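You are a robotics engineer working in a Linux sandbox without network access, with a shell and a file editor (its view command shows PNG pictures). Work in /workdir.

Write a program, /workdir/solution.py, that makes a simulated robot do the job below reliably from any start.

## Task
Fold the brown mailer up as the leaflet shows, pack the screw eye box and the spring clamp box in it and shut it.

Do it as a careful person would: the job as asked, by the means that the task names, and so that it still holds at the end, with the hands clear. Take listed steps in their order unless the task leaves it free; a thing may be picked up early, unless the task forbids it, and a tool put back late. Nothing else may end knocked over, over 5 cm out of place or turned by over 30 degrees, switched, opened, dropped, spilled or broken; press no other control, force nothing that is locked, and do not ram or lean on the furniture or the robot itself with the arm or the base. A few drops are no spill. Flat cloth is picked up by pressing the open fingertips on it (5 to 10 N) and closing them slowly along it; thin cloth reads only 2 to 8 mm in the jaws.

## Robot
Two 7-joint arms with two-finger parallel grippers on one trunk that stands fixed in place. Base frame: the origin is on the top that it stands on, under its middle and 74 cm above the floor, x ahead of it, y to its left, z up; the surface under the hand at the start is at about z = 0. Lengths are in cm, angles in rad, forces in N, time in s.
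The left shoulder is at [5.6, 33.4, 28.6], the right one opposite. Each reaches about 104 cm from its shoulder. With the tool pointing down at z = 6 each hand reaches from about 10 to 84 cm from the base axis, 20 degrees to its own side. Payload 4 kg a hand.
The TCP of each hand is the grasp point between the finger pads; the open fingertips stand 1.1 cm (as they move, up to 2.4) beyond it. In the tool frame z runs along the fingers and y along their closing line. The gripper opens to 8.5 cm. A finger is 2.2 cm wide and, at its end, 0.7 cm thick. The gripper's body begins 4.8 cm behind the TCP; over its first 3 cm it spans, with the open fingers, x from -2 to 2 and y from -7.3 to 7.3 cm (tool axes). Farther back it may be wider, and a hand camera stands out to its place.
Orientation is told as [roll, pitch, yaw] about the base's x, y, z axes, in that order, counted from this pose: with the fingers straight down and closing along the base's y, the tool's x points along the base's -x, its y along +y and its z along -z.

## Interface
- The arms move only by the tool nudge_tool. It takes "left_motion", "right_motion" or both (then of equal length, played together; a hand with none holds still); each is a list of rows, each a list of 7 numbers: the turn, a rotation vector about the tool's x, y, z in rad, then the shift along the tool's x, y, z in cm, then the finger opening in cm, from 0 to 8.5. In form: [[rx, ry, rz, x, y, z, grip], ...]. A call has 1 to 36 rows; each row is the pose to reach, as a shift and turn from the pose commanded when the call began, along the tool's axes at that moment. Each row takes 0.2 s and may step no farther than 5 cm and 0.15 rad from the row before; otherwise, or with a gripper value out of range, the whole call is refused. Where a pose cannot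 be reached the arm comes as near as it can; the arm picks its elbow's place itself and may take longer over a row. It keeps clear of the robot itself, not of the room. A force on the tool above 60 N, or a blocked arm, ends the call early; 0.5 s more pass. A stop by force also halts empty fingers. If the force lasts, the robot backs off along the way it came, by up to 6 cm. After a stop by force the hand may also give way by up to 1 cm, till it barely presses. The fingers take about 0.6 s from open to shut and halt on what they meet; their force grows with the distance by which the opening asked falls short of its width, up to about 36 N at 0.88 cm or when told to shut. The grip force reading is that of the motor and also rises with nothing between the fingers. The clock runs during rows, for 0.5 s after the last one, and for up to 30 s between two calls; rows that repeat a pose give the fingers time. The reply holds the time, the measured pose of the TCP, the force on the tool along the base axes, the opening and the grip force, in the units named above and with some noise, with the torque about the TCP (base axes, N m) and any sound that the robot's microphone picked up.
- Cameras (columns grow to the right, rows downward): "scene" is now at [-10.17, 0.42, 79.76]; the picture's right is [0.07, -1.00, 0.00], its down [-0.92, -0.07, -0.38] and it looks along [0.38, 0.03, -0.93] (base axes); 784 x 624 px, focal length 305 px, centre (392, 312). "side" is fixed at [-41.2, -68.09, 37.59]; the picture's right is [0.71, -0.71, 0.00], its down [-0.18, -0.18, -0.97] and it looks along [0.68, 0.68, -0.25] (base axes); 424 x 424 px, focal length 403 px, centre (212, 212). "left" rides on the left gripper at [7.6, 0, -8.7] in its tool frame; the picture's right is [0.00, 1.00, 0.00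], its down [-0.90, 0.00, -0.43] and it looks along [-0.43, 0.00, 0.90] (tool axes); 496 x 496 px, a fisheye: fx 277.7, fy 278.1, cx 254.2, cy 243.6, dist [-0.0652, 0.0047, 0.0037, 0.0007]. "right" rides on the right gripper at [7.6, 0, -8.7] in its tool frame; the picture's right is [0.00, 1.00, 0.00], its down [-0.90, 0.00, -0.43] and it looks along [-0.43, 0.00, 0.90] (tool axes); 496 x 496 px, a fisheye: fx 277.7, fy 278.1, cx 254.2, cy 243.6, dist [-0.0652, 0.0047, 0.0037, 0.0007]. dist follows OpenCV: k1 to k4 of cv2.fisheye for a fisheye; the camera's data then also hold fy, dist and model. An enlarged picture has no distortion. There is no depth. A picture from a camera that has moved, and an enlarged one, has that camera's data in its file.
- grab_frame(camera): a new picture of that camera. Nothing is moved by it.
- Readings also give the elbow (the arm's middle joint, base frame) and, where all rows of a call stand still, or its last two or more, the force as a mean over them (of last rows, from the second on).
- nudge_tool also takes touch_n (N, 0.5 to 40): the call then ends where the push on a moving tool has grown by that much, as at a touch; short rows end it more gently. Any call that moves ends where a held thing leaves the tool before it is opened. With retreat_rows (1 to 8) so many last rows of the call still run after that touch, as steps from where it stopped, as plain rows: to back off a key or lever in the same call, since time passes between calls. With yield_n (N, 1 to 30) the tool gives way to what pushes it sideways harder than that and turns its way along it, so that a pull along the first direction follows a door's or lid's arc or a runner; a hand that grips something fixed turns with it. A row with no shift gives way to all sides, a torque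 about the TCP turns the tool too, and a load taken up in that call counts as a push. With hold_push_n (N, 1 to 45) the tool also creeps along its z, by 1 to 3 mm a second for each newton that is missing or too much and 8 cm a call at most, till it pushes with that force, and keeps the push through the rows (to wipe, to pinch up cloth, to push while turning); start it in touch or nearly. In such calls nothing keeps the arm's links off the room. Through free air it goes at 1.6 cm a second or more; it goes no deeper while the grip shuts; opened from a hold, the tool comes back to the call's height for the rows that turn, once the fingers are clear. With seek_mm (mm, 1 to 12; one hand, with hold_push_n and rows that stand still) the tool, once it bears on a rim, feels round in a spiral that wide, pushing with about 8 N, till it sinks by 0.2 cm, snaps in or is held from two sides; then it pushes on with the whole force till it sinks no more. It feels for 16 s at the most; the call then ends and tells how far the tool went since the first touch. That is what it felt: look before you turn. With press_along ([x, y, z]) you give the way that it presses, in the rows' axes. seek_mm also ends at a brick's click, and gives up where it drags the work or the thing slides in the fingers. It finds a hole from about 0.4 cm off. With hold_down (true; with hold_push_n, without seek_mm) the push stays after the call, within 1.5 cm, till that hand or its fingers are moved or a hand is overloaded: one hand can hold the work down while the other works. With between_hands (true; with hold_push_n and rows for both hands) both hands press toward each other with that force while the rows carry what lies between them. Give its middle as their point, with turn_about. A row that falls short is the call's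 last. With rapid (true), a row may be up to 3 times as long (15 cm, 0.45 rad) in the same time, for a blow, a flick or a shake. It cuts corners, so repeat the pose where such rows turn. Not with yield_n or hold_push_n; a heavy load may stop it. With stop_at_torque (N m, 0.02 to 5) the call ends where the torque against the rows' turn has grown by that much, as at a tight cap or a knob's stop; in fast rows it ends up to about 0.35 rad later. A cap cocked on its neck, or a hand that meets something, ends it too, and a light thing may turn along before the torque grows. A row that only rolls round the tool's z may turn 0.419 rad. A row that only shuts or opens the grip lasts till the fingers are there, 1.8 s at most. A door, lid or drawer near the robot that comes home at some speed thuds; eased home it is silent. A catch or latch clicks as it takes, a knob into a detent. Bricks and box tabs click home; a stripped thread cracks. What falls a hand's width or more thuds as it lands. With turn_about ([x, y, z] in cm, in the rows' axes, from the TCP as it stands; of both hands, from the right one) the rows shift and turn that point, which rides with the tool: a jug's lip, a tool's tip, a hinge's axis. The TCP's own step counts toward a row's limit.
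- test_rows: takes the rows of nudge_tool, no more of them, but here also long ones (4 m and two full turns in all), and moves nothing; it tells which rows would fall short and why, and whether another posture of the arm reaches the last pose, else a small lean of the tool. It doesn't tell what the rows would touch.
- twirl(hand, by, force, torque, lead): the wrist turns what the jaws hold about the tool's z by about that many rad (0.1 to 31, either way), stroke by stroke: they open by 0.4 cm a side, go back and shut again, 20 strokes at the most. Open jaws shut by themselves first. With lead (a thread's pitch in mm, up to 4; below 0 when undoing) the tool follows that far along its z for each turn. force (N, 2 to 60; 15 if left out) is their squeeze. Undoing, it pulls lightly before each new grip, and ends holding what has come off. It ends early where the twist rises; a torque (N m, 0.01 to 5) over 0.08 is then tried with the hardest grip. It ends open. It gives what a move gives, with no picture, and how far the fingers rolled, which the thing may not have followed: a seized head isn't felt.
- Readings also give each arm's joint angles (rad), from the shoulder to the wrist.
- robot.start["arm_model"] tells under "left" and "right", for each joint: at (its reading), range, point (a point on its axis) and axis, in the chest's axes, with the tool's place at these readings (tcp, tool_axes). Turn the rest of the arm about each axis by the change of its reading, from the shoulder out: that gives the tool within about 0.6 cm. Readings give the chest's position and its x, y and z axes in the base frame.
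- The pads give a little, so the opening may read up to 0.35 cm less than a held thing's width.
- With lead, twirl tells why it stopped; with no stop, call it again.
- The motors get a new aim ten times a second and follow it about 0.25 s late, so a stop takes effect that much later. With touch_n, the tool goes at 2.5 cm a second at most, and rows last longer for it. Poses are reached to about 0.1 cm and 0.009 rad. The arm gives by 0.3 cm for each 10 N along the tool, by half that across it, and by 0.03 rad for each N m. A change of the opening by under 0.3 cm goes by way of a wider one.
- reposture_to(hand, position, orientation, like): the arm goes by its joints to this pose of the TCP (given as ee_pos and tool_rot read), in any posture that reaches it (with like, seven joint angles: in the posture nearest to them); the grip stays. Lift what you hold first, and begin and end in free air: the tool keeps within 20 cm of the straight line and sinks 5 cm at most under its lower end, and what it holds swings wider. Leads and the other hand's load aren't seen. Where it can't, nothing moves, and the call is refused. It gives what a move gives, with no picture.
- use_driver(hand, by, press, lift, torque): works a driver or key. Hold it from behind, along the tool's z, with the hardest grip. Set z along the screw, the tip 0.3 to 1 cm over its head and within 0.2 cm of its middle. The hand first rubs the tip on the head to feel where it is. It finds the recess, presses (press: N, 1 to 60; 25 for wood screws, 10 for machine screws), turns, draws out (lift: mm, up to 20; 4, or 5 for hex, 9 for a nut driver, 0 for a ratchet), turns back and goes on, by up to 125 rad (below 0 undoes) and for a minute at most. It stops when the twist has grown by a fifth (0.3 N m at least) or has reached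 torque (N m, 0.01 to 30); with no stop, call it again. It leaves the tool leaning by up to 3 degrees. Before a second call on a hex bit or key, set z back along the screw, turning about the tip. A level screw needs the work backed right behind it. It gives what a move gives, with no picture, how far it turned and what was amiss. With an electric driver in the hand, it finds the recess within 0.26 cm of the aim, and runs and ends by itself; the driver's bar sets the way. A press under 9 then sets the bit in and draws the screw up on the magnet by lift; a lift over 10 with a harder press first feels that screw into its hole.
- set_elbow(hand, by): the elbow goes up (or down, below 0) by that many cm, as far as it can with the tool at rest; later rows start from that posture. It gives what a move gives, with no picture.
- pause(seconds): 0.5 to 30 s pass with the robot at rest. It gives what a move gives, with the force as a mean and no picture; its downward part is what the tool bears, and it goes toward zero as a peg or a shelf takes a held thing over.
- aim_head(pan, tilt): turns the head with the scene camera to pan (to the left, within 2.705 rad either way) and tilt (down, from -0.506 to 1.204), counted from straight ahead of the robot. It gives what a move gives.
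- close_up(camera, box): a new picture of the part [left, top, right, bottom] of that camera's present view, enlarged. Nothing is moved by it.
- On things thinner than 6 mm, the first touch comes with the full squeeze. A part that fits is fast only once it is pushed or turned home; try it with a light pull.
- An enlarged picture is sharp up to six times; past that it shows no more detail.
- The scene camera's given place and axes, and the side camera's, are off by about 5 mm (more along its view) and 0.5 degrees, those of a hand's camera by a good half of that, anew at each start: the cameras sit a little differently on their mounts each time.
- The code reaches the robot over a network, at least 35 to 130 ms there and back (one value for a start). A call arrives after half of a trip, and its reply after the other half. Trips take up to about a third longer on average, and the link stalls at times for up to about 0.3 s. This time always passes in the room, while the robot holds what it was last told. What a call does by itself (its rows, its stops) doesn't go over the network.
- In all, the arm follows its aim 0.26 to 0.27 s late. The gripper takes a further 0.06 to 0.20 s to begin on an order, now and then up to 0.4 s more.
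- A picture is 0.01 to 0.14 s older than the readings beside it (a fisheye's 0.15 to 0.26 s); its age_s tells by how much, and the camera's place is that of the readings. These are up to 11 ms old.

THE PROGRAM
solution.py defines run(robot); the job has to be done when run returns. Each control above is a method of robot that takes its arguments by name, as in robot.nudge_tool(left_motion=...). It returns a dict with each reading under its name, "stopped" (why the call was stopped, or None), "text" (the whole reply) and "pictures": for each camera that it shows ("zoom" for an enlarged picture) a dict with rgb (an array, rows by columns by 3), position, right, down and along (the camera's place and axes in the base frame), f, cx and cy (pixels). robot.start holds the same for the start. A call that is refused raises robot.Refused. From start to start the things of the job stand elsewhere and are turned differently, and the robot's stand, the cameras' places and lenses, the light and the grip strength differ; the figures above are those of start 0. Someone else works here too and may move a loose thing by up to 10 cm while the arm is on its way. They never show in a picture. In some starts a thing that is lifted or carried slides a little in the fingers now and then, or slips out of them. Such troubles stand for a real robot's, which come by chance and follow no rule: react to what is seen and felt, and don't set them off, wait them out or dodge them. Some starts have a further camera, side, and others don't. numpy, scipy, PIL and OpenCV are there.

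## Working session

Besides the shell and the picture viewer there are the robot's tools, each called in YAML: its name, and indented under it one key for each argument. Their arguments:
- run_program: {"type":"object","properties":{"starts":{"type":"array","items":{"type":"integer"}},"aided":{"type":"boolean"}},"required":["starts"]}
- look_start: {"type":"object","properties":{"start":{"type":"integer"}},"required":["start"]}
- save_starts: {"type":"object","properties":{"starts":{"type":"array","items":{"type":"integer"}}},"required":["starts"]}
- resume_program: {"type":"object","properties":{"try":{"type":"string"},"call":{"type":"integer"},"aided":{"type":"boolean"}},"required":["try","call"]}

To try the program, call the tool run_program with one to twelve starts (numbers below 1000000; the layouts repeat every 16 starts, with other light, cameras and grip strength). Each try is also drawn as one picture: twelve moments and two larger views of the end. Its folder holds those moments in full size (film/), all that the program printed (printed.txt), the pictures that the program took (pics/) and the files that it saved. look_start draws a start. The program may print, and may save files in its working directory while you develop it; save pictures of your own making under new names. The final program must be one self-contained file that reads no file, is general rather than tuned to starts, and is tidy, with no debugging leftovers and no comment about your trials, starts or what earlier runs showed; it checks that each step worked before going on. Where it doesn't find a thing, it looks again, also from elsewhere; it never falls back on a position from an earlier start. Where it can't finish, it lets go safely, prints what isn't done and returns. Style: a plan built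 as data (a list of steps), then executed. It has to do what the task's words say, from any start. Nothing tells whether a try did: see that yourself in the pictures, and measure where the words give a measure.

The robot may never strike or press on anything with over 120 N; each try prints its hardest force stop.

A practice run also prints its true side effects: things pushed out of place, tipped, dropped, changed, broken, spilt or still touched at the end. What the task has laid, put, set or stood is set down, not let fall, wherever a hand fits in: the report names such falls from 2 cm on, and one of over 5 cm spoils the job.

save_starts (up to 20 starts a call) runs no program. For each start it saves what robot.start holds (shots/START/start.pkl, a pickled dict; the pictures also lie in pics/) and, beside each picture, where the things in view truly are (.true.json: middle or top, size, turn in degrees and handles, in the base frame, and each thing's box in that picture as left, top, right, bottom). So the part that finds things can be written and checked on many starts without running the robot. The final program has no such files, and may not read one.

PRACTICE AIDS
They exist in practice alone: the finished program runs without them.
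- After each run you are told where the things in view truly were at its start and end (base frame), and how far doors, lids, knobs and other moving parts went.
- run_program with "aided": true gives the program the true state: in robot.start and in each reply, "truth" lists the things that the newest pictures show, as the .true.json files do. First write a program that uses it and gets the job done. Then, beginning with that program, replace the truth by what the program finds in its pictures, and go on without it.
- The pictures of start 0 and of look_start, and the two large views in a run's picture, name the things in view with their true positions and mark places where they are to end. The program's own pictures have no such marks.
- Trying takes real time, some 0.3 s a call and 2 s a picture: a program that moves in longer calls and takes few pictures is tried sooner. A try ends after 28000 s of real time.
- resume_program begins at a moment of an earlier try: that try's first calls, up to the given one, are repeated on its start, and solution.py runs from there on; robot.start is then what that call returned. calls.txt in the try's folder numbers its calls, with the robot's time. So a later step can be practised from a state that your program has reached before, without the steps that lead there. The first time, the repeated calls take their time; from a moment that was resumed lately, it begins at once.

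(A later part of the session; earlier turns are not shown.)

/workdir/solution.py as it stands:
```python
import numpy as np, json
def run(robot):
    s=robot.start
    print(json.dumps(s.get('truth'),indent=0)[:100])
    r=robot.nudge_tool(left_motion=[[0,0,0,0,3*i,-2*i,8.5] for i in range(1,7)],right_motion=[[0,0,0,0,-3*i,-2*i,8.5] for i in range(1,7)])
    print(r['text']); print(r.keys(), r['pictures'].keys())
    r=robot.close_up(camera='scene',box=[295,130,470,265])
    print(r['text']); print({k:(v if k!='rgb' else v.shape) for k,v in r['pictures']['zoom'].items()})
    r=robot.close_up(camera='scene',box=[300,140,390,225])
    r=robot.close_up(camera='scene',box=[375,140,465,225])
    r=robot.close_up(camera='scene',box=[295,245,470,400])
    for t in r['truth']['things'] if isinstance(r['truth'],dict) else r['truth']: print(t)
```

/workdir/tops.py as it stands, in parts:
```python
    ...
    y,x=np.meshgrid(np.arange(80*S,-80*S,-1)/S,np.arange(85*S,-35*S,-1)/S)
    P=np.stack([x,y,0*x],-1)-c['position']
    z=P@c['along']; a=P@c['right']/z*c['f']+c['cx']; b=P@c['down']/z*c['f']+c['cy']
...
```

View /workdir/v/tops.png

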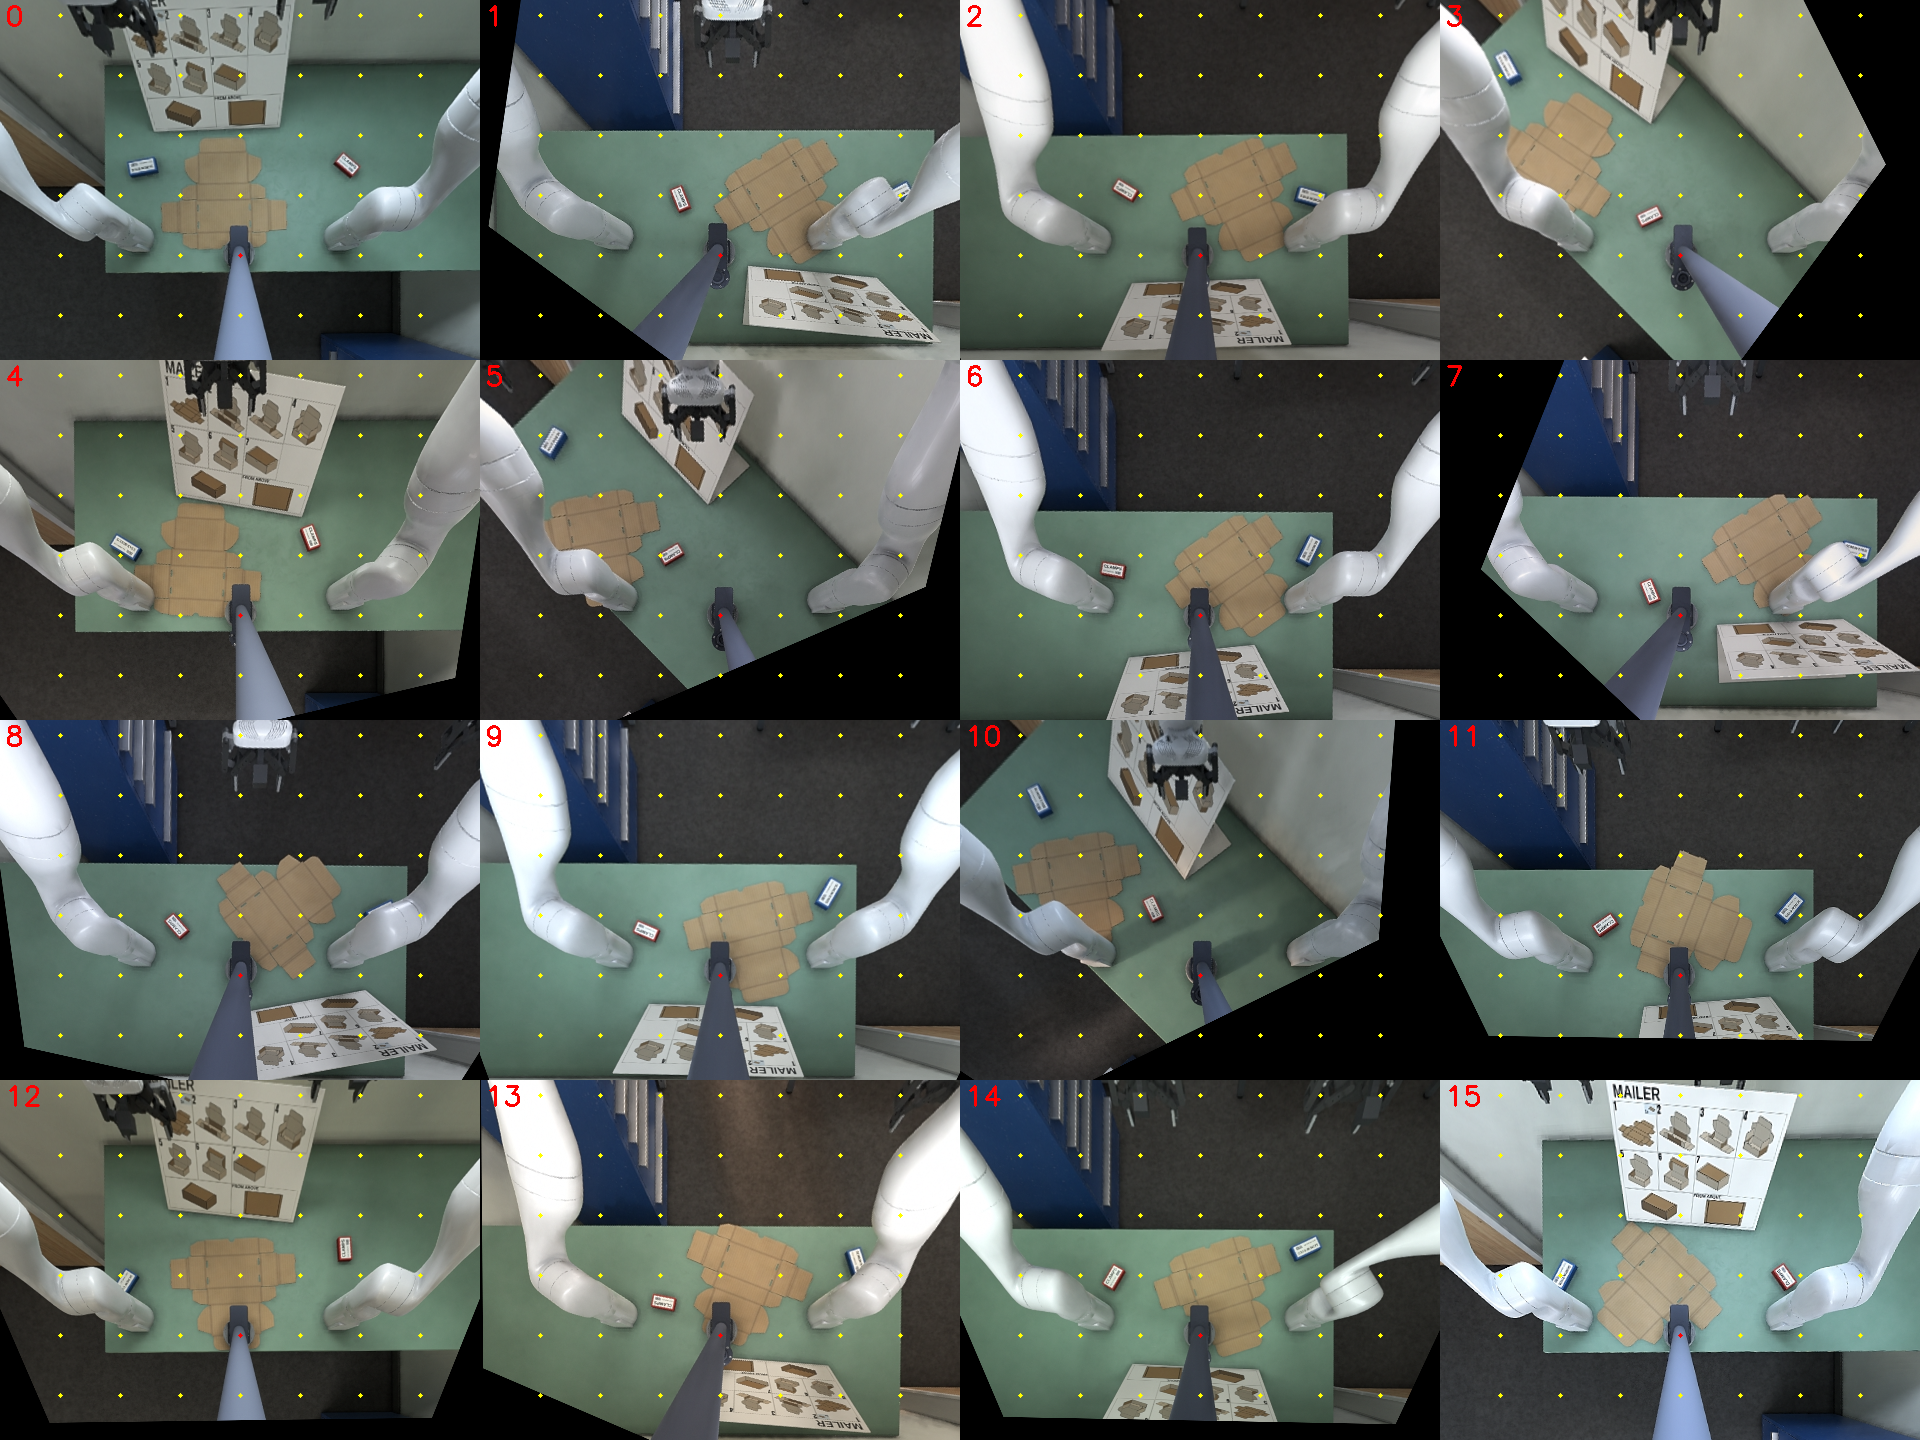

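```bash
cd /workdir
cat > lib.py <<'E'
import numpy as np, cv2, json
from scipy.spatial.transform import Rotation as Rot
np.set_printoptions(precision=2,suppress=True,linewidth=200)
R0=np.diag([-1.,1,-1]); D=np.radians
def A(*a): return np.array(a,float)
def rz(a): return Rot.from_euler('z',a,degrees=True).as_matrix()
def ry(a): return Rot.from_euler('y',a,degrees=True).as_matrix()
def rx(a): return Rot.from_euler('x',a,degrees=True).as_matrix()
def tip(g): return 1.1+np.sqrt(5.75**2-(g/2-0.57)**2)-4.42
def down(cam): return rz(cam+180)@R0   # camera toward heading cam
class Bot:
    def __init__(s,robot):
        s.r=robot; s.last=robot.start; s.cmd={}; s.g={}
        s.o=A(0,0,0); s.F=np.eye(3); s.n=0; s.shots=[]
        for h in('left','right'):
            s.sync(h); s.g[h]=float(np.clip(s.last[h+'_grip_width'],0,8.5))
            if s.last[h+'_gripper_force']>8 or s.g[h]<0.15: s.g[h]=0.
    def meas(s,h):
        return A(*s.last[h+'_ee_pos']),Rot.from_euler('xyz',s.last[h+'_tool_rot']).as_matrix()@R0
    def sync(s,h): s.cmd[h]=s.meas(h)
    def force(s,h): return s.F.T@A(*s.last[h+'_ft_force'])
    def at(s,h,cmd=False):
        p,R=s.cmd[h] if cmd else s.meas(h)
        return s.F.T@(p+R[:,2]*tip(s.g[h])-s.o), s.F.T@R
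    def move(s,left=None,right=None,v=4.0,w=0.14,quiet=False,**kw):
        """waypoints (tip position, R, grip) in the work frame"""
        W={h:x for h,x in(('left',left),('right',right)) if x is not None}
        W={h:([x] if isinstance(x,tuple) else list(x)) for h,x in W.items()}
        n=max(len(x) for x in W.values())
        cur={h:(*s.at(h,True),s.g[h]) for h in W}; rows={h:[] for h in W}
        for i in range(n):
            nx={}
            for h in W:
                q=W[h][min(i,len(W[h])-1)]; q=tuple(q)+(None,)*(3-len(q))
                nx[h]=tuple(c if a is None else (np.array(a,float)) for a,c in zip(q,cur[h]))
            rv={h:Rot.from_matrix(cur[h][1].T@nx[h][1]).as_rotvec() for h in W}
            k=max(max(int(np.ceil(np.linalg.norm(nx[h][0]-cur[h][0])/v-1e-6)),int(np.ceil(np.linalg.norm(rv[h])/w)),int(np.ceil(abs(nx[h][2]-cur[h][2])/3)),1) for h in W)
            for j in range(1,k+1):
                t=j/k
                for h in W:
                    g=float(cur[h][2]*(1-t)+nx[h][2]*t); R=s.F@cur[h][1]@Rot.from_rotvec(rv[h]*t).as_matrix()
                    rows[h].append((s.o+s.F@(cur[h][0]*(1-t)+nx[h][0]*t)-R[:,2]*tip(g),R,g))
            cur=nx
        N=len(next(iter(rows.values())))
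        for a in range(0,N,36):
            arg={}
            for h in W:
                p0,Q=s.cmd[h]
                arg[h+'_motion']=[[*map(float,Rot.from_matrix(Q.T@R).as_rotvec()),*map(float,Q.T@(p-p0)),float(np.clip(g,0,8.5))] for p,R,g in rows[h][a:a+36]]
            s.last=s.r.nudge_tool(**arg,**kw); s.n+=1
            for h in W:
                p,R,g=rows[h][a:a+36][-1]; s.cmd[h]=(p,R); s.g[h]=g
            s.extra()
            if s.last['stopped'] or 'hold_push_n' in kw or 'yield_n' in kw:
                for h in W: s.sync(h)
            if s.last['stopped']: break
        if not quiet: s.say(*W)
        return s.last['stopped']
    def extra(s):
        for l in s.last['text'].split('\n'):
            if not l.startswith(('clock','left_','right_','chest','head pan','left joints','right joints')): print('   !',l)
    def say(s,*hs):
        print(f"#{s.n} t={s.last['clock']}",*[f"{h[0].upper()} {s.at(h)[0]} e{s.at(h)[0]-s.at(h,True)[0]} F{s.force(h).round(1)} g{s.last[h+'_grip_width']}" for h in hs or('left','right')])
    def pause(s,t=0.5):
        s.last=s.r.pause(seconds=t); s.n+=1; s.extra(); s.say()
    def truth(s,fresh=False):
        if fresh: s.T=s.r.grab_frame(camera='scene')['truth']; s.n+=1
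        else: s.T=s.last['truth']
        return {t['name'].replace('brown mailer ',''):t for t in s.T}
    def frame(s,fresh=False):
        m=s.truth(fresh)['brown mailer']; s.o=A(*m['centre'][:2],0); s.F=rz(m['yaw'])
    def angles(s,tag='',fresh=False):
        T=s.truth(fresh); m=T.get('brown mailer',{})
        print('  >',tag,m.get('centre'),m.get('yaw'),m.get('tilt'),' '.join(''.join(w[0] for w in k.split()).upper()+f"={t['now']:.0f}" for k,t in sorted(T.items()) if 'now' in t))
    def shot(s,cam='scene',c=(0,3,3),r=24,tag=''):
        k=s.r.start['pictures'].get(cam) or s.__dict__.get('k'+cam)
        if k is None:
            k=s.__dict__['k'+cam]=s.r.grab_frame(camera=cam)['pictures'][cam]; s.n+=1
        if cam in('left','right'): im=s.r.grab_frame(camera=cam)['pictures'][cam]['rgb']
        else:
            P=s.o+s.F@A(*c)-k['position']; z=P@k['along']; x=P@k['right']/z*k['f']+k['cx']; y=P@k['down']/z*k['f']+k['cy']; d=r/z*k['f']
            H,Wd=k['rgb'].shape[:2]
            im=s.r.close_up(camera=cam,box=[int(max(0,x-d)),int(max(0,y-d*H/Wd)),int(min(Wd,x+d)),int(min(H,y+d*H/Wd))])['pictures']['zoom']['rgb']
        s.n+=1
        im=cv2.resize(np.ascontiguousarray(im[...,::-1]),(int(400*im.shape[1]/im.shape[0]),400),interpolation=cv2.INTER_AREA)
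        o=np.zeros((400,500,3),'u1'); o[:,:min(500,im.shape[1])]=im[:,:500]
        cv2.putText(o,f'{s.n} {tag}',(3,18),0,0.6,(0,255,255),2); s.shots.append(o)
        L=s.shots+[o*0]*(-len(s.shots)%3)
        cv2.imwrite('sheet.jpg',np.vstack([np.hstack(L[i:i+3]) for i in range(0,len(L),3)]))
E
cat > mk <<'E'
#!/bin/bash
cat lib.py "$@" > solution.py; python3 -m py_compile solution.py
E
chmod +x mk
cat > last <<'E'
#!/bin/bash
d=$(ls -d runs/* | sort -V | tail -1); echo $d; cat $d/printed.txt | cut -c1-260; cp $d/sheet.jpg v/sheet.jpg 2>/dev/null
E
chmod +x last
cat > e1.py <<'E'
def run(robot):
    b=Bot(robot); b.angles('start'); b.frame()
    Rr=down(90)   # closing along u, camera to lid
    b.move(right=((0,0,15),Rr,8.5),left=(b.F.T@(A(35,28,25)-b.o),None,0))
    b.sync('right'); b.move(right=((0,0,1.2),Rr)); b.pause()
    b.move(right=((0,0,-1),),v=0.15,touch_n=3); b.pause()
    p,_=b.at('right'); b.move(right=(p-A(0,0,0.15),)); b.pause(); b.angles('pressed'); b.angles('pressed',True)
    p,R=b.at('right',True)
    b.o=A(27,0,0); b.F=rz(90)
    b.move(right=(p,R),v=1.5,w=0.05); b.angles('dragged'); b.angles('dragged',True)
    b.shot(); b.shot('side'); b.shot('right')
E
./mk e1.py
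```

```text
(no output)
```

run_program:
  starts: [2]
  aided: true

```text
start 2: the program ran to its end; ended at 14 s after 13 calls; force stops 0; side effects: parcel is still touched; parcel front is still touched; picture: runs/003_start2/film.png
truly, at the start (base frame, cm): brown mailer middle [24.8, -12.2, 0.2], turned 114.0 degrees; screw eye box middle [19.1, -37.0, 1.0], turned 74.0 degrees; brown mailer inside top [24.4, -12.4, 0.3], turned 114.0 degrees; spring clamp box middle [21.8, 23.3, 0.9], turned 58.0 degrees; brown mailer front wall middle [32.2, -8.9, 0.2], turned to 0.0 degrees (shut 90.0, open 0.0); brown mailer left inner wall middle [32.2, -28.8, 0.2], turned to 0.0 degrees (shut 90.0, open 0.0); brown mailer left front ear middle [36.7, -19.3, 0.2], turned to -0.0 degrees (shut 90.0, open 0.0); brown mailer right front ear middle [27.4, 1.4, 0.2], turned to -0.0 degrees (shut 90.0, open 0.0); brown mailer left wall top middle [31.0, -26.1, 0.2], turned to 0.0 degrees (shut 90.0, open 0.0); brown mailer left outer wall middle [29.7, -23.2, 0.2], turned to -0.0 degrees (shut 90.0, open 0.0)
truly, at the end (base frame, cm): brown mailer middle [25.6, -5.9, 0.2], turned 113.0 degrees; screw eye box middle [19.1, -37.0, 1.0], turned 74.0 degrees; brown mailer inside top [25.3, -6.0, 0.3], turned 113.0 degrees; spring clamp box middle [21.8, 23.3, 0.9], turned 58.0 degrees; brown mailer front wall middle [33.1, -2.7, 0.2], turned to 0.0 degrees (shut 90.0, open 0.0); brown mailer right front ear middle [28.6, 7.7, 0.2], turned to 0.0 degrees (shut 90.0, open 0.0); brown mailer right outer wall middle [20.9, 5.3, 0.2], turned to 0.0 degrees (shut 90.0, open 0.0); brown mailer right wall top middle [19.7, 8.1, 0.2], turned to 0.0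 degrees (shut 90.0, open 0.0); brown mailer back wall middle [18.1, -9.1, 0.2], turned to -0.0 degrees (shut 90.0, open 0.0); brown mailer right back ear middle [13.8, 1.5, 0.2], turned to 0.0 degrees (shut 90.0, open 0.0); brown mailer right inner wall middle [18.5, 10.9, 0.2], turned to 0.0 degrees (shut 90.0, open 0.0); brown mailer left front ear middle [37.4, -13.2, 0.2], turned to 0.0 degrees (shut 90.0, open 0.0); brown mailer left outer wall middle [30.3, -17.0, 0.2], turned to 0.1 degrees (shut 90.0, open 0.0); brown mailer left back ear middle [22.7, -19.5, 0.2], turned to 0.0 degrees (shut 90.0, open 0.0); brown mailer left wall top middle [31.5, -19.9, 0.2], turned to 0.0 degrees (shut 90.0, open 0.0); brown mailer lid middle [10.8, -12.2, 0.2], turned to 0.0 degrees (shut 90.0, open 0.0)
truly, parts that move: brown mailer front wall turns from 90 (shut) to 0 (open) degrees: 0 at the start, 0 to 0 on the way, 0 at the end; brown mailer left inner wall turns from 90 (shut) to 0 (open) degrees: 0 at the start, 0 to 0 on the way, -0 at the end; brown mailer left front ear turns from 90 (shut) to 0 (open) degrees: -0 at the start, -0 to -0 on the way, 0 at the end; brown mailer right front ear turns from 90 (shut) to 0 (open) degrees: -0 at the start, -0 to -0 on the way, 0 at the end; brown mailer left wall top turns from 90 (shut) to 0 (open) degrees: 0 at the start, 0 to 0 on the way, 0 at the end; brown mailer left outer wall turns from 90 (shut) to 0 (open) degrees: -0 at the start, -0 to 0.1 on the way, 0.1 at the end; brown mailer back wall turns from 90 (shut) to 0 (open) degrees: -0 at the start, -0 to -0 on the way, -0 at the end; brown mailer right outer wall turns from 90 (shut) to 0 (open) degrees: -0 at the start, -0 to -0 on the way, 0 at the end
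  > start [24.8, -12.2, 0.2] 114.0 0 FW=0 LFE=-0 LIW=0 LOW=-0 LWT=0 RFE=-0
#1 t=3.6 L [ 32.6  -25.79  25.02] e[ 0.02 -0.12  0.02] F[-0.3  0.3 -0.1] g0.0 R [ 0.16  0.05 15.16] e[0.16 0.05 0.16] F[-0.5  0.6 -1.1] g8.52
#2 t=5.1 R [-0.17 -0.3   1.13] e[-0.17 -0.3  -0.07] F[0.4 0.2 0. ] g8.52
#3 t=6.2 L [ 32.6  -25.73  25.01] e[ 0.02 -0.06  0.01] F[-0.2  0.1  0.3] g0.0 R [-0.16 -0.31  1.05] e[-0.16 -0.31 -0.15] F[ 0.3 -0.3 -0.1] g8.52
   ! stopped in row 7 (right hand): the force on the tool changed by as much as was asked; the commanded pose now lies on the row's line, as far along as the tool got
#4 t=8.3 R [-0.1  -0.07  0.28] e[0. 0. 0.] F[-0.3 -0.3  1.4] g8.52
#5 t=9.4 L [ 32.59 -25.74  25.01] e[ 0.02 -0.07  0.01] F[ 0.1 -0.2 -1.1] g0.0 R [-0.1  -0.07  0.28] e[0. 0. 0.] F[-0.1  1.   0.4] g8.52
#6 t=10.2 R [-0.08 -0.08  0.26] e[ 0.02 -0.01  0.13] F[0.4 1.4 3.5] g8.52
#7 t=11.4 L [ 32.6  -25.73  25.01] e[ 0.02 -0.06  0.01] F[-0.2  0.2  0.3] g0.0 R [-0.08 -0.08  0.26] e[ 0.02 -0.01  0.13] F[-1.   0.5  3.3] g8.52
  > pressed [24.8, -12.2, 0.2] 114.0 0 BW=0 FW=0 LBE=0 LFE=0 LIW=-0 LOW=0 LWT=-0 L=-0 RBE=0 RFE=-0 ROW=0 RWT=-0
  > pressed [24.8, -12.2, 0.2] 114.0 0 BW=0 FW=0 LBE=0 LFE=0 LIW=-0 LOW=0 LWT=-0 L=-0 RBE=0 RFE=-0 ROW=0 RWT=-0
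#9 t=13.9 R [-0.22 -0.01  0.26] e[-0.12  0.06  0.13] F[-2.   0.3  6.1] g8.56
  > dragged [25.6, -5.9, 0.2] 113.0 0 BW=-0 FW=0 LBE=0 LFE=0 LOW=0 LWT=0 L=0 RBE=0 RFE=0 RIW=0 ROW=0 RWT=0
  > dragged [25.6, -5.9, 0.2] 113.0 0 BW=-0 FW=0 LBE=0 LFE=0 LOW=0 LWT=0 L=0 RBE=0 RFE=0 RIW=0 ROW=0 RWT=0
```

```bash
cd /workdir; ./last >/dev/null; ls runs/*2/
```

```text
calls.txt
film
film.png
pics
printed.txt
sheet.jpg
solution.py
```

View /workdir/v/sheet.jpg

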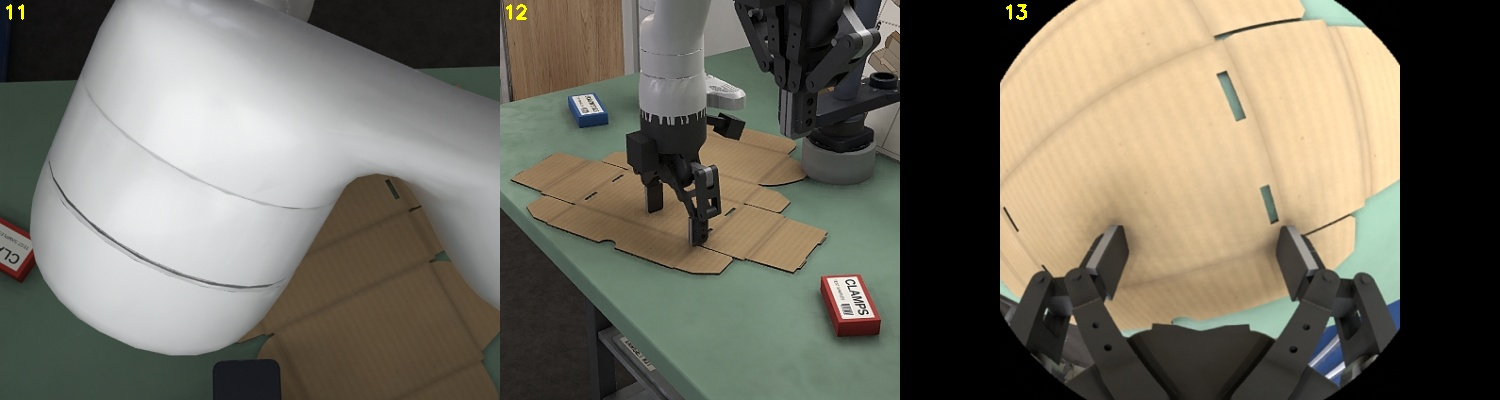

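```bash
cd /workdir; cat > e1.py <<'E'
def run(robot):
    b=Bot(robot); b.frame()
    Rr=down(90)   # closing along u, camera to lid
    b.move(right=((0,0,15),Rr,8.5),left=(b.F.T@(A(35,35,35)-b.o),None,0),quiet=True)
    b.move(right=((0,0,1.2),Rr))
    b.move(right=((0,0,-0.1),),v=0.3); b.pause(1)
    p,R=b.at('right',True)
    o=b.o.copy()
    for i in range(1,13):
        t=i/12
        b.o=o*(1-t)+A(25,0,0)*t
        b.move(right=(p,R),v=0.5,w=0.05); m=b.truth()['brown mailer']; print('    ',b.o,m['centre'],m['yaw'])
    b.shot('side',(5,18,0),12); b.shot('right')
E
./mk e1.py
```

```text
(no output)
```

run_program:
  starts: [2]
  aided: true

```text
start 2: the program ran to its end; ended at 27 s after 18 calls; force stops 1, the hardest at 60 N; side effects: parcel is still touched; parcel right side is still touched; picture: runs/004_start2/film.png
truly, at the start (base frame, cm): brown mailer middle [24.8, -12.2, 0.2], turned 114.0 degrees; screw eye box middle [19.1, -37.0, 1.0], turned 74.0 degrees; brown mailer inside top [24.4, -12.4, 0.3], turned 114.0 degrees; spring clamp box middle [21.8, 23.3, 0.9], turned 58.0 degrees; brown mailer front wall middle [32.2, -8.9, 0.2], turned to 0.0 degrees (shut 90.0, open 0.0); brown mailer left inner wall middle [32.2, -28.8, 0.2], turned to 0.0 degrees (shut 90.0, open 0.0); brown mailer left front ear middle [36.7, -19.3, 0.2], turned to -0.0 degrees (shut 90.0, open 0.0); brown mailer right front ear middle [27.4, 1.4, 0.2], turned to -0.0 degrees (shut 90.0, open 0.0); brown mailer left wall top middle [31.0, -26.1, 0.2], turned to 0.0 degrees (shut 90.0, open 0.0); brown mailer left outer wall middle [29.7, -23.2, 0.2], turned to -0.0 degrees (shut 90.0, open 0.0)
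truly, at the end (base frame, cm): brown mailer middle [25.8, -5.4, 0.2], turned 116.0 degrees; screw eye box middle [19.1, -37.0, 1.0], turned 74.0 degrees; brown mailer inside top [25.5, -5.5, 0.3], turned 116.0 degrees; spring clamp box middle [21.8, 23.3, 0.9], turned 58.0 degrees; brown mailer right outer wall middle [20.4, 5.5, 0.2], turned to 0.0 degrees (shut 90.0, open 0.0); brown mailer front wall middle [33.1, -1.7, 0.2], turned to 0.3 degrees (shut 90.0, open 0.0); brown mailer right front ear middle [27.9, 8.4, 0.2], turned to 0.2 degrees (shut 90.0, open 0.0); brown mailer right wall top middle [19.1, 8.2, 0.2], turned to 0.0 degrees (shut 90.0, open 0.0); brown mailer back wall middle [18.5, -9.0, 0.2], turned to 0.0 degrees (shut 90.0, open 0.0); brown mailer right back ear middle [13.6, 1.2, 0.2], turned to 0.3 degrees (shut 90.0, open 0.0); brown mailer right inner wall middle [17.7, 11.0, 0.2], turned to 0.0 degrees (shut 90.0, open 0.0); brown mailer left outer wall middle [31.2, -16.2, 0.2], turned to 0.1 degrees (shut 90.0, open 0.0); brown mailer left front ear middle [38.1, -12.0, 0.2], turned to 0.0 degrees (shut 90.0, open 0.0); brown mailer lid middle [11.4, -12.5, 0.2], turned to 0.0 degrees (shut 90.0, open 0.0); brown mailer right lid wing middle [6.7, -3.5, 0.2], turned to 0.2 degrees (shut 90.0, open 0.0); brown mailer left back ear middle [23.7, -19.1, 0.2], turned to 0.0 degrees (shut 90.0, open 0.0)
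truly, parts that move: brown mailer front wall turns from 90 (shut) to 0 (open) degrees: 0 at the start, 0 to 0.3 on the way, 0.3 at the end; brown mailer left inner wall turns from 90 (shut) to 0 (open) degrees: 0 at the start, 0 to 0 on the way, -0 at the end; brown mailer left front ear turns from 90 (shut) to 0 (open) degrees: -0 at the start, -0 to -0 on the way, 0 at the end; brown mailer right front ear turns from 90 (shut) to 0 (open) degrees: -0 at the start, -0 to 0.2 on the way, 0.2 at the end; brown mailer left wall top turns from 90 (shut) to 0 (open) degrees: 0 at the start, 0 to 0 on the way, -0 at the end; brown mailer left outer wall turns from 90 (shut) to 0 (open) degrees: -0 at the start, -0 to 0.6 on the way, 0.1 at the end; brown mailer back wall turns from 90 (shut) to 0 (open) degrees: -0 at the start, -0 to -0 on the way, 0 at the end; brown mailer right outer wall turns from 90 (shut) to 0 (open) degrees: -0 at the start, -0 to 0.1 on the way, 0 at the end
#2 t=8.6 R [-0.1  -0.32  1.19] e[-0.1  -0.32 -0.01] F[ 0.3  0.2 -0.4] g8.52
#3 t=10.2 R [-0.04 -0.09  0.24] e[-0.04 -0.09  0.34] F[ 0.3  1.3 10.9] g8.56
#4 t=11.9 L [ 39.01 -28.62  35.03] e[ 0.04 -0.11  0.03] F[ 0.7 -0.2 -0.7] g0.0 R [-0.04 -0.09  0.24] e[-0.04 -0.09  0.34] F[-0.3  1.6 11.1] g8.56
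#5 t=13.1 R [-0.25  0.09  0.19] e[-0.25  0.09  0.29] F[-3.6  3.4 12.9] g8.63
     [ 24.82 -11.18   0.  ] [24.8, -11.8, 0.2] 114.0
#6 t=14.3 R [-0.39  0.21  0.14] e[-0.39  0.21  0.24] F[-6.5  3.9 18.1] g8.68
     [ 24.83 -10.17   0.  ] [24.8, -11.4, 0.2] 114.0
   ! stops so far: 1, the hardest at 60 N
   ! stopped in row 2 (right hand): the force on the tool passed its limit at 60 N (the readings are from after the stop); the commanded pose is now the measured one
#7 t=15.2 R [-1.31  0.61  0.22] e[0. 0. 0.] F[-0.8 -1.2  2.5] g8.62
     [24.85 -9.15  0.  ] [24.8, -11.4, 0.2] 114.0
   ! stops so far: 1, the hardest at 60 N
#8 t=16.9 R [-0.33  0.1   0.17] e[-0.33  0.1   0.27] F[-3.4  4.5 14.3] g8.63
     [24.87 -8.13  0.  ] [25.1, -10.3, 0.2] 115.0
   ! stops so far: 1, the hardest at 60 N
#9 t=18.1 R [-0.36  0.13  0.14] e[-0.36  0.13  0.24] F[-3.9  4.3 14.9] g8.63
     [24.88 -7.12  0.  ] [25.2, -9.7, 0.2] 115.0
   ! stops so far: 1, the hardest at 60 N
#10 t=19.4 R [-0.26  0.12  0.18] e[-0.26  0.12  0.28] F[-3.4  3.4 12.6] g8.63
     [24.9 -6.1  0. ] [25.2, -9.1, 0.2] 115.0
   ! stops so far: 1, the hardest at 60 N
#11 t=20.6 R [-0.27  0.07  0.18] e[-0.27  0.07  0.28] F[-3.4  3.9 13.8] g8.63
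     [24.92 -5.08  0.  ] [25.4, -8.5, 0.2] 115.0
   ! stops so far: 1, the hardest at 60 N
#12 t=21.8 R [-0.35  0.07  0.21] e[-0.35  0.07  0.31] F[-3.8  3.5 10.5] g8.63
     [24.93 -4.07  0.  ] [25.5, -8.0, 0.2] 116.0
   ! stops so far: 1, the hardest at 60 N
#13 t=23.1 R [-0.38  0.04  0.2 ] e[-0.38  0.04  0.3 ] F[-4.2  3.5 13.2] g8.63
     [24.95 -3.05  0.  ] [25.6, -7.4, 0.2] 116.0
   ! stops so far: 1, the hardest at 60 N
#14 t=24.3 R [-0.31  0.03  0.21] e[-0.31  0.03  0.31] F[-2.6  2.5 13.2] g8.59
     [24.97 -2.03  0.  ] [25.7, -6.7, 0.2] 116.0
   ! stops so far: 1, the hardest at 60 N
#15 t=25.6 R [-0.26 -0.01  0.18] e[-0.26 -0.01  0.28] F[-3.9  3.  12.5] g8.65
     [24.98 -1.02  0.  ] [25.8, -6.0, 0.2] 116.0
   ! stops so far: 1, the hardest at 60 N
#16 t=26.8 R [-0.27  0.01  0.21] e[-0.27  0.01  0.31] F[-4.5  2.8 13. ] g8.61
     [25.  0.  0.] [25.8, -5.4, 0.2] 116.0
```

```bash
cd /workdir; ./last >/dev/null
```

```text
(no output)
```

View /workdir/v/sheet.jpg

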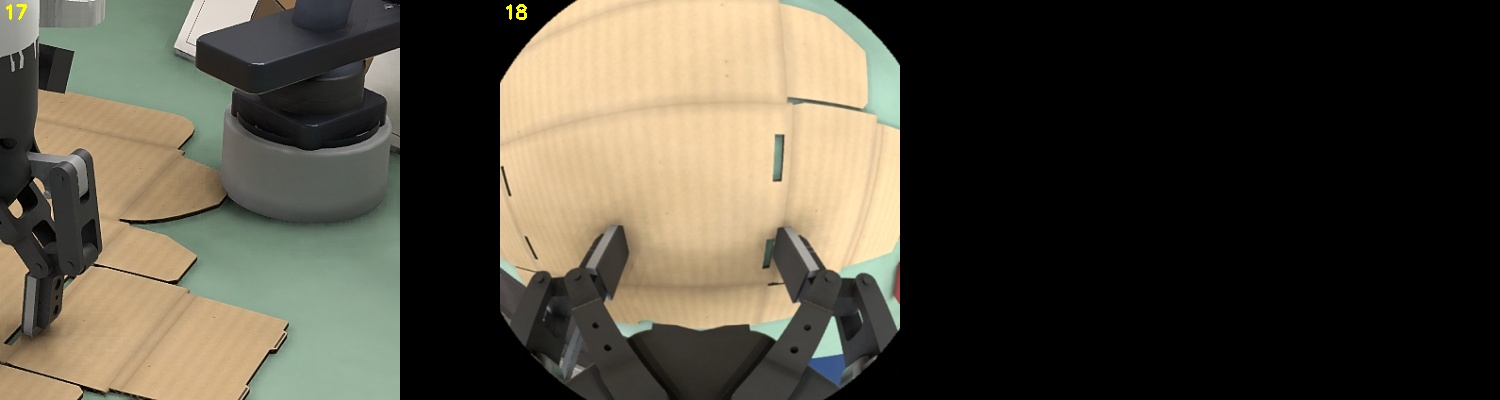

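```bash
cd /workdir; sed -i "s/'left joints','right joints')/'left joints','right joints','stops so far')/; s/print('   !',l)/print('   !',l[:110])/" lib.py
cat > e1.py <<'E'
def run(robot):
    b=Bot(robot); b.frame()
    Rr=down(90)   # closing along u, camera to lid
    b.move(right=((0,0,15),Rr,0),left=(b.F.T@(A(35,35,35)-b.o),None,0),quiet=True)
    def test(tag,R,g,depth,d,v=0.5):
        b.frame(); c=A(0,3,0)
        low=1.1*abs(R[2,0])+(g/2+0.7)*abs(R[2,1])
        b.move(right=[(c+(0,0,2+low),R,g),(c+(0,0,0.8+low),)],quiet=True)
        b.move(right=(c+(0,0,0.25+low-depth),),v=0.3,quiet=True); f0=b.force('right')
        b.move(right=(c+(*d,0.25+low-depth),),v=v,quiet=True); f=b.force('right')
        m=b.truth()['brown mailer']; print(tag,g,depth,d,'f0',f0.round(1),'f',f.round(1),'moved',(b.F.T@(A(*m['centre'])-b.o))[:2],m['yaw'])
        b.move(right=(c+(*d,2+low),),quiet=True)
    test('vert x',Rr,0,0.12,(0,-3))
    test('vert x',Rr,0,0.5,(0,3))
    test('vert y',Rr,0,0.12,(3,0))
    test('vert y',Rr,0,0.5,(3,0))
    test('open x',Rr,8.5,0.3,(0,-3))
    test('half x',Rr,5,0.3,(0,3))
    test('tilt x',rx(15)@Rr,0,0.3,(0,-3))
    test('tilt x',rx(15)@Rr,0,0.3,(0,3))
    test('tilt x dy',rx(15)@Rr,0,0.3,(3,0))
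    test('tilt x open',rx(15)@Rr,7,0.3,(0,-3))
    test('tilt x open',rx(15)@Rr,7,0.3,(0,3))
    test('tilt y',ry(15)@Rr,0,0.3,(3,0))
    test('tilt y',ry(15)@Rr,0,0.3,(-3,0))
    test('vert x fast',Rr,0,0.3,(0,-3),3)
    test('vert x slow',Rr,0,0.3,(0,3),0.15)
E
./mk e1.py
```

```text
(no output)
```

run_program:
  starts: [2]
  aided: true

```text
start 2: the program ran to its end; ended at 86 s after 61 calls; force stops 3, the hardest at 60 N; side effects: none; picture: runs/005_start2/film.png
truly, at the start (base frame, cm): brown mailer middle [24.8, -12.2, 0.2], turned 114.0 degrees; screw eye box middle [19.1, -37.0, 1.0], turned 74.0 degrees; brown mailer inside top [24.4, -12.4, 0.3], turned 114.0 degrees; spring clamp box middle [21.8, 23.3, 0.9], turned 58.0 degrees; brown mailer front wall middle [32.2, -8.9, 0.2], turned to 0.0 degrees (shut 90.0, open 0.0); brown mailer left inner wall middle [32.2, -28.8, 0.2], turned to 0.0 degrees (shut 90.0, open 0.0); brown mailer left front ear middle [36.7, -19.3, 0.2], turned to -0.0 degrees (shut 90.0, open 0.0); brown mailer right front ear middle [27.4, 1.4, 0.2], turned to -0.0 degrees (shut 90.0, open 0.0); brown mailer left wall top middle [31.0, -26.1, 0.2], turned to 0.0 degrees (shut 90.0, open 0.0); brown mailer left outer wall middle [29.7, -23.2, 0.2], turned to -0.0 degrees (shut 90.0, open 0.0)
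truly, at the end (base frame, cm): brown mailer middle [24.5, -10.1, 0.2], turned 114.0 degrees; screw eye box middle [19.1, -37.0, 1.0], turned 74.0 degrees; brown mailer inside top [24.2, -10.3, 0.3], turned 114.0 degrees; spring clamp box middle [21.8, 23.3, 0.9], turned 58.0 degrees; brown mailer back wall middle [17.1, -13.4, 0.2], turned to 0.0 degrees (shut 90.0, open 0.0); brown mailer lid middle [9.8, -16.7, 0.2], turned to -0.0 degrees (shut 90.0, open 0.0); brown mailer right back ear middle [12.6, -3.0, 0.2], turned to 0.5 degrees (shut 90.0, open 0.0); brown mailer left back ear middle [21.8, -23.8, 0.2], turned to 0.4 degrees (shut 90.0, open 0.0); brown mailer front wall middle [31.9, -6.8, 0.2], turned to 0.9 degrees (shut 90.0, open 0.0); brown mailer right outer wall middle [19.6, 0.9, 0.2], turned to 0.2 degrees (shut 90.0, open 0.0); brown mailer left outer wall middle [29.5, -21.2, 0.2], turned to 0.0 degrees (shut 90.0, open 0.0); brown mailer right lid wing middle [5.5, -7.4, 0.2], turned to 0.3 degrees (shut 90.0, open 0.0); brown mailer left lid wing middle [13.9, -26.0, 0.2], turned to 0.3 degrees (shut 90.0, open 0.0); brown mailer right wall top middle [18.3, 3.7, 0.2], turned to -0.0 degrees (shut 90.0, open 0.0); brown mailer left wall top middle [30.7, -24.0, 0.2], turned to -0.0 degrees (shut 90.0, open 0.0); brown mailer right front ear middle [27.2, 3.5, 0.2], turned to 0.7 degrees (shut 90.0, open 0.0)
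truly, parts that move: brown mailer front wall turns from 90 (shut) to 0 (open) degrees: 0 at the start, 0 to 0.9 on the way, 0.9 at the end; brown mailer left inner wall turns from 90 (shut) to 0 (open) degrees: 0 at the start, 0 to 0 on the way, -0 at the end; brown mailer left front ear turns from 90 (shut) to 0 (open) degrees: -0 at the start, -0 to 0.3 on the way, 0.3 at the end; brown mailer right front ear turns from 90 (shut) to 0 (open) degrees: -0 at the start, -0 to 0.7 on the way, 0.7 at the end; brown mailer left wall top turns from 90 (shut) to 0 (open) degrees: 0 at the start, 0 to 0 on the way, -0 at the end; brown mailer left outer wall turns from 90 (shut) to 0 (open) degrees: -0 at the start, -0 to 0.6 on the way, 0 at the end; brown mailer back wall turns from 90 (shut) to 0 (open) degrees: -0 at the start, -0 to 0.2 on the way, 0 at the end; brown mailer right outer wall turns from 90 (shut) to 0 (open) degrees: -0 at the start, -0 to 0.4 on the way, 0.2 at the end
vert x 0 0.12 (0, -3) f0 [-0.2 -0.5  4.7] f [0.5 2.9 6.4] moved [ 0.07 -0.58] 114.0
   ! stopped in row 4 (right hand): the force on the tool passed its limit at 60 N (the readings are from after the
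vert x 0 0.5 (0, 3) f0 [-0.7  3.8 21.4] f [ 1.6 -0.6  1.9] moved [-0.12  0.71] 114.0
   ! right hand out of reach, approached as far as the arm can: row 1 (row 1: joint 4, 7 at its end (1 is at the sh
vert y 0 0.12 (3, 0) f0 [-1.4  1.6 19.9] f [-11.1   0.9  25.4] moved [ 1.71 -0.1 ] 114.0
   ! stopped in row 4 (right hand): the force on the tool passed its limit at 60 N (the readings are from after the
vert y 0 0.5 (3, 0) f0 [-1.1  1.8 35.6] f [-1.5  0.7  2.5] moved [ 0.31 -0.03] 114.0
open x 8.5 0.3 (0, -3) f0 [ 0.2 -1.1 11.8] f [-0.8  4.1 10.6] moved [ 0.06 -2.33] 114.0
   ! stopped in row 1 (right hand): the held thing left the tool; the commanded pose is now the measured one
half x 5 0.3 (0, 3) f0 [1.2 1.3 8.4] f [-0.5 -4.1  8.9] moved [-0.04  1.88] 114.0
tilt x 0 0.3 (0, -3) f0 [0.  1.7 8.4] f [-0.9  4.2  9.8] moved [ 0.02 -1.43] 114.0
tilt x 0 0.3 (0, 3) f0 [-0.9  0.5  5.8] f [ 0.2 -2.9  8.1] moved [0.   0.98] 114.0
tilt x dy 0 0.3 (3, 0) f0 [-0.2  2.2  7.8] f [-4.7 -1.3 11.2] moved [ 1.48 -0.11] 114.0
tilt x open 7 0.3 (0, -3) f0 [ 0.3 -0.8  4.8] f [0.1 3.8 8.4] moved [ 0.05 -2.1 ] 114.0
tilt x open 7 0.3 (0, 3) f0 [-0.5  0.9  7.8] f [ 0.3 -1.5  5.9] moved [0.03 2.28] 114.0
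   ! right hand out of reach, approached as far as the arm can: row 4 (row 4: the arm would meet the robot's body; 
   ! right hand out of reach, approached as far as the arm can: row 1 (row 1: the arm would meet the robot's body; 
tilt y 0 0.3 (3, 0) f0 [-0.4  0.4 -0.6] f [ 0.3 -0.1  0.2] moved [0. 0.] 114.0
   ! right hand out of reach, approached as far as the arm can: row 1 (row 1: the arm would meet the robot's body; 
tilt y 0 0.3 (-3, 0) f0 [-0.9 -0.7 10.8] f [ 5.1 -0.3 12.1] moved [-1.56 -0.07] 114.0
   ! stopped in row 1 (right hand): the force on the tool passed its limit at 60 N (the readings are from after the
vert x fast 0 0.3 (0, -3) f0 [ 0.7  2.6 27.1] f [0.7 0.  1.1] moved [ 0.06 -1.34] 114.0
vert x slow 0 0.3 (0, 3) f0 [ 0.9  2.9 10.2] f [ 1.4 -4.9 13.3] moved [-0.1   1.25] 114.0
```

```bash
cd /workdir
python3 - <<'E'
import re
s=open('lib.py').read()
s=s.replace("if s.last['stopped'] or 'hold_push_n'","if s.last['stopped'] or 'out of reach' in s.last['text'] or 'hold_push_n'")
open('lib.py','w').write(s)
E
cat > e1.py <<'E'
def run(robot):
    b=Bot(robot); k=robot.start['pictures']['side']; print(k['position'])
    b.move(left=((30,45,35),None,8.5),quiet=True)
    c=A(35,-8,22); n=k['position']-c; n/=np.linalg.norm(n); z=A(0,0,-1); z-=n*(z@n); z/=np.linalg.norm(z); t=np.cross(z,n)
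    out=[]
    for R,g,ax in((np.c_[-n,-t,z],8.5,1),(np.c_[-n,-t,z],0,1),(np.c_[-t,n,z],0,0)):
        b.move(right=[(c+z*(6+tip(g)),R,g)]*3)
        p,Q=b.meas('right'); P=c-k['position']; Z=P@k['along']; x=P@k['right']/Z*k['f']+k['cx']; y=P@k['down']/Z*k['f']+k['cy']; d=15/Z*k['f']
        q=robot.close_up(camera='side',box=[int(x-d),max(0,int(y-d)),int(x+d),int(y+d)])['pictures']['zoom']; b.n+=1
        S=24; a,e=np.meshgrid(np.arange(-11*S,11*S)/S,np.arange(-21*S,4*S)/S)
        P=p+a[...,None]*Q[:,ax]+e[...,None]*Q[:,2]-q['position']; Z=P@q['along']
        o=cv2.remap(np.ascontiguousarray(q['rgb'][...,::-1]),(P@q['right']/Z*q['f']+q['cx']).astype('f4'),(P@q['down']/Z*q['f']+q['cy']).astype('f4'),cv2.INTER_CUBIC)
        o=(255*(o/255.)**0.5).astype('u1'); G=o.copy()
        for i in range(-21,12):
            cv2.line(G,((i+11)*S,0),((i+11)*S,999),(255,0,0) if i%5 else (0,0,255)); cv2.line(G,(0,(i+21)*S),(999,(i+21)*S),(255,0,0) if i%5 else (0,0,255))
        out.append(cv2.addWeighted(o,.7,G,.3,0))
    cv2.imwrite('grip.png',np.hstack(out))
    b.frame(True)
    Rr=down(180); Rl=down(90)
    b.move(right=((-3,-13,10),Rr,0),quiet=True)
    b.move(left=[((0,3,20),Rl,8.5),((0,3,1.2),)],right=((-3,-12.2,1.0),))
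    b.move(left=((0,3,0.0),),right=((-3,-12.2,0.05),),v=0.3); b.pause()
    b.move(right=((-3,-11,0.05),),v=0.1,touch_n=3); b.angles()
    b.shot('side',(-3,-10,1),8)
    p=b.at('right')[0]; r=-5.4-p[1]-0.7
    for a in(4,8,12,18,24,32,40):
        rr=r-0.1-a*0.004
        b.move(right=((-3,-5.4-0.7-rr*np.cos(D(a)),0.05+rr*np.sin(D(a))),),v=0.3); b.angles(a)
    b.shot('side',(-3,-10,1),8)
    b.move(right=((-3,-13,4),)); b.angles()
E
./mk e1.py
```

```text
(no output)
```

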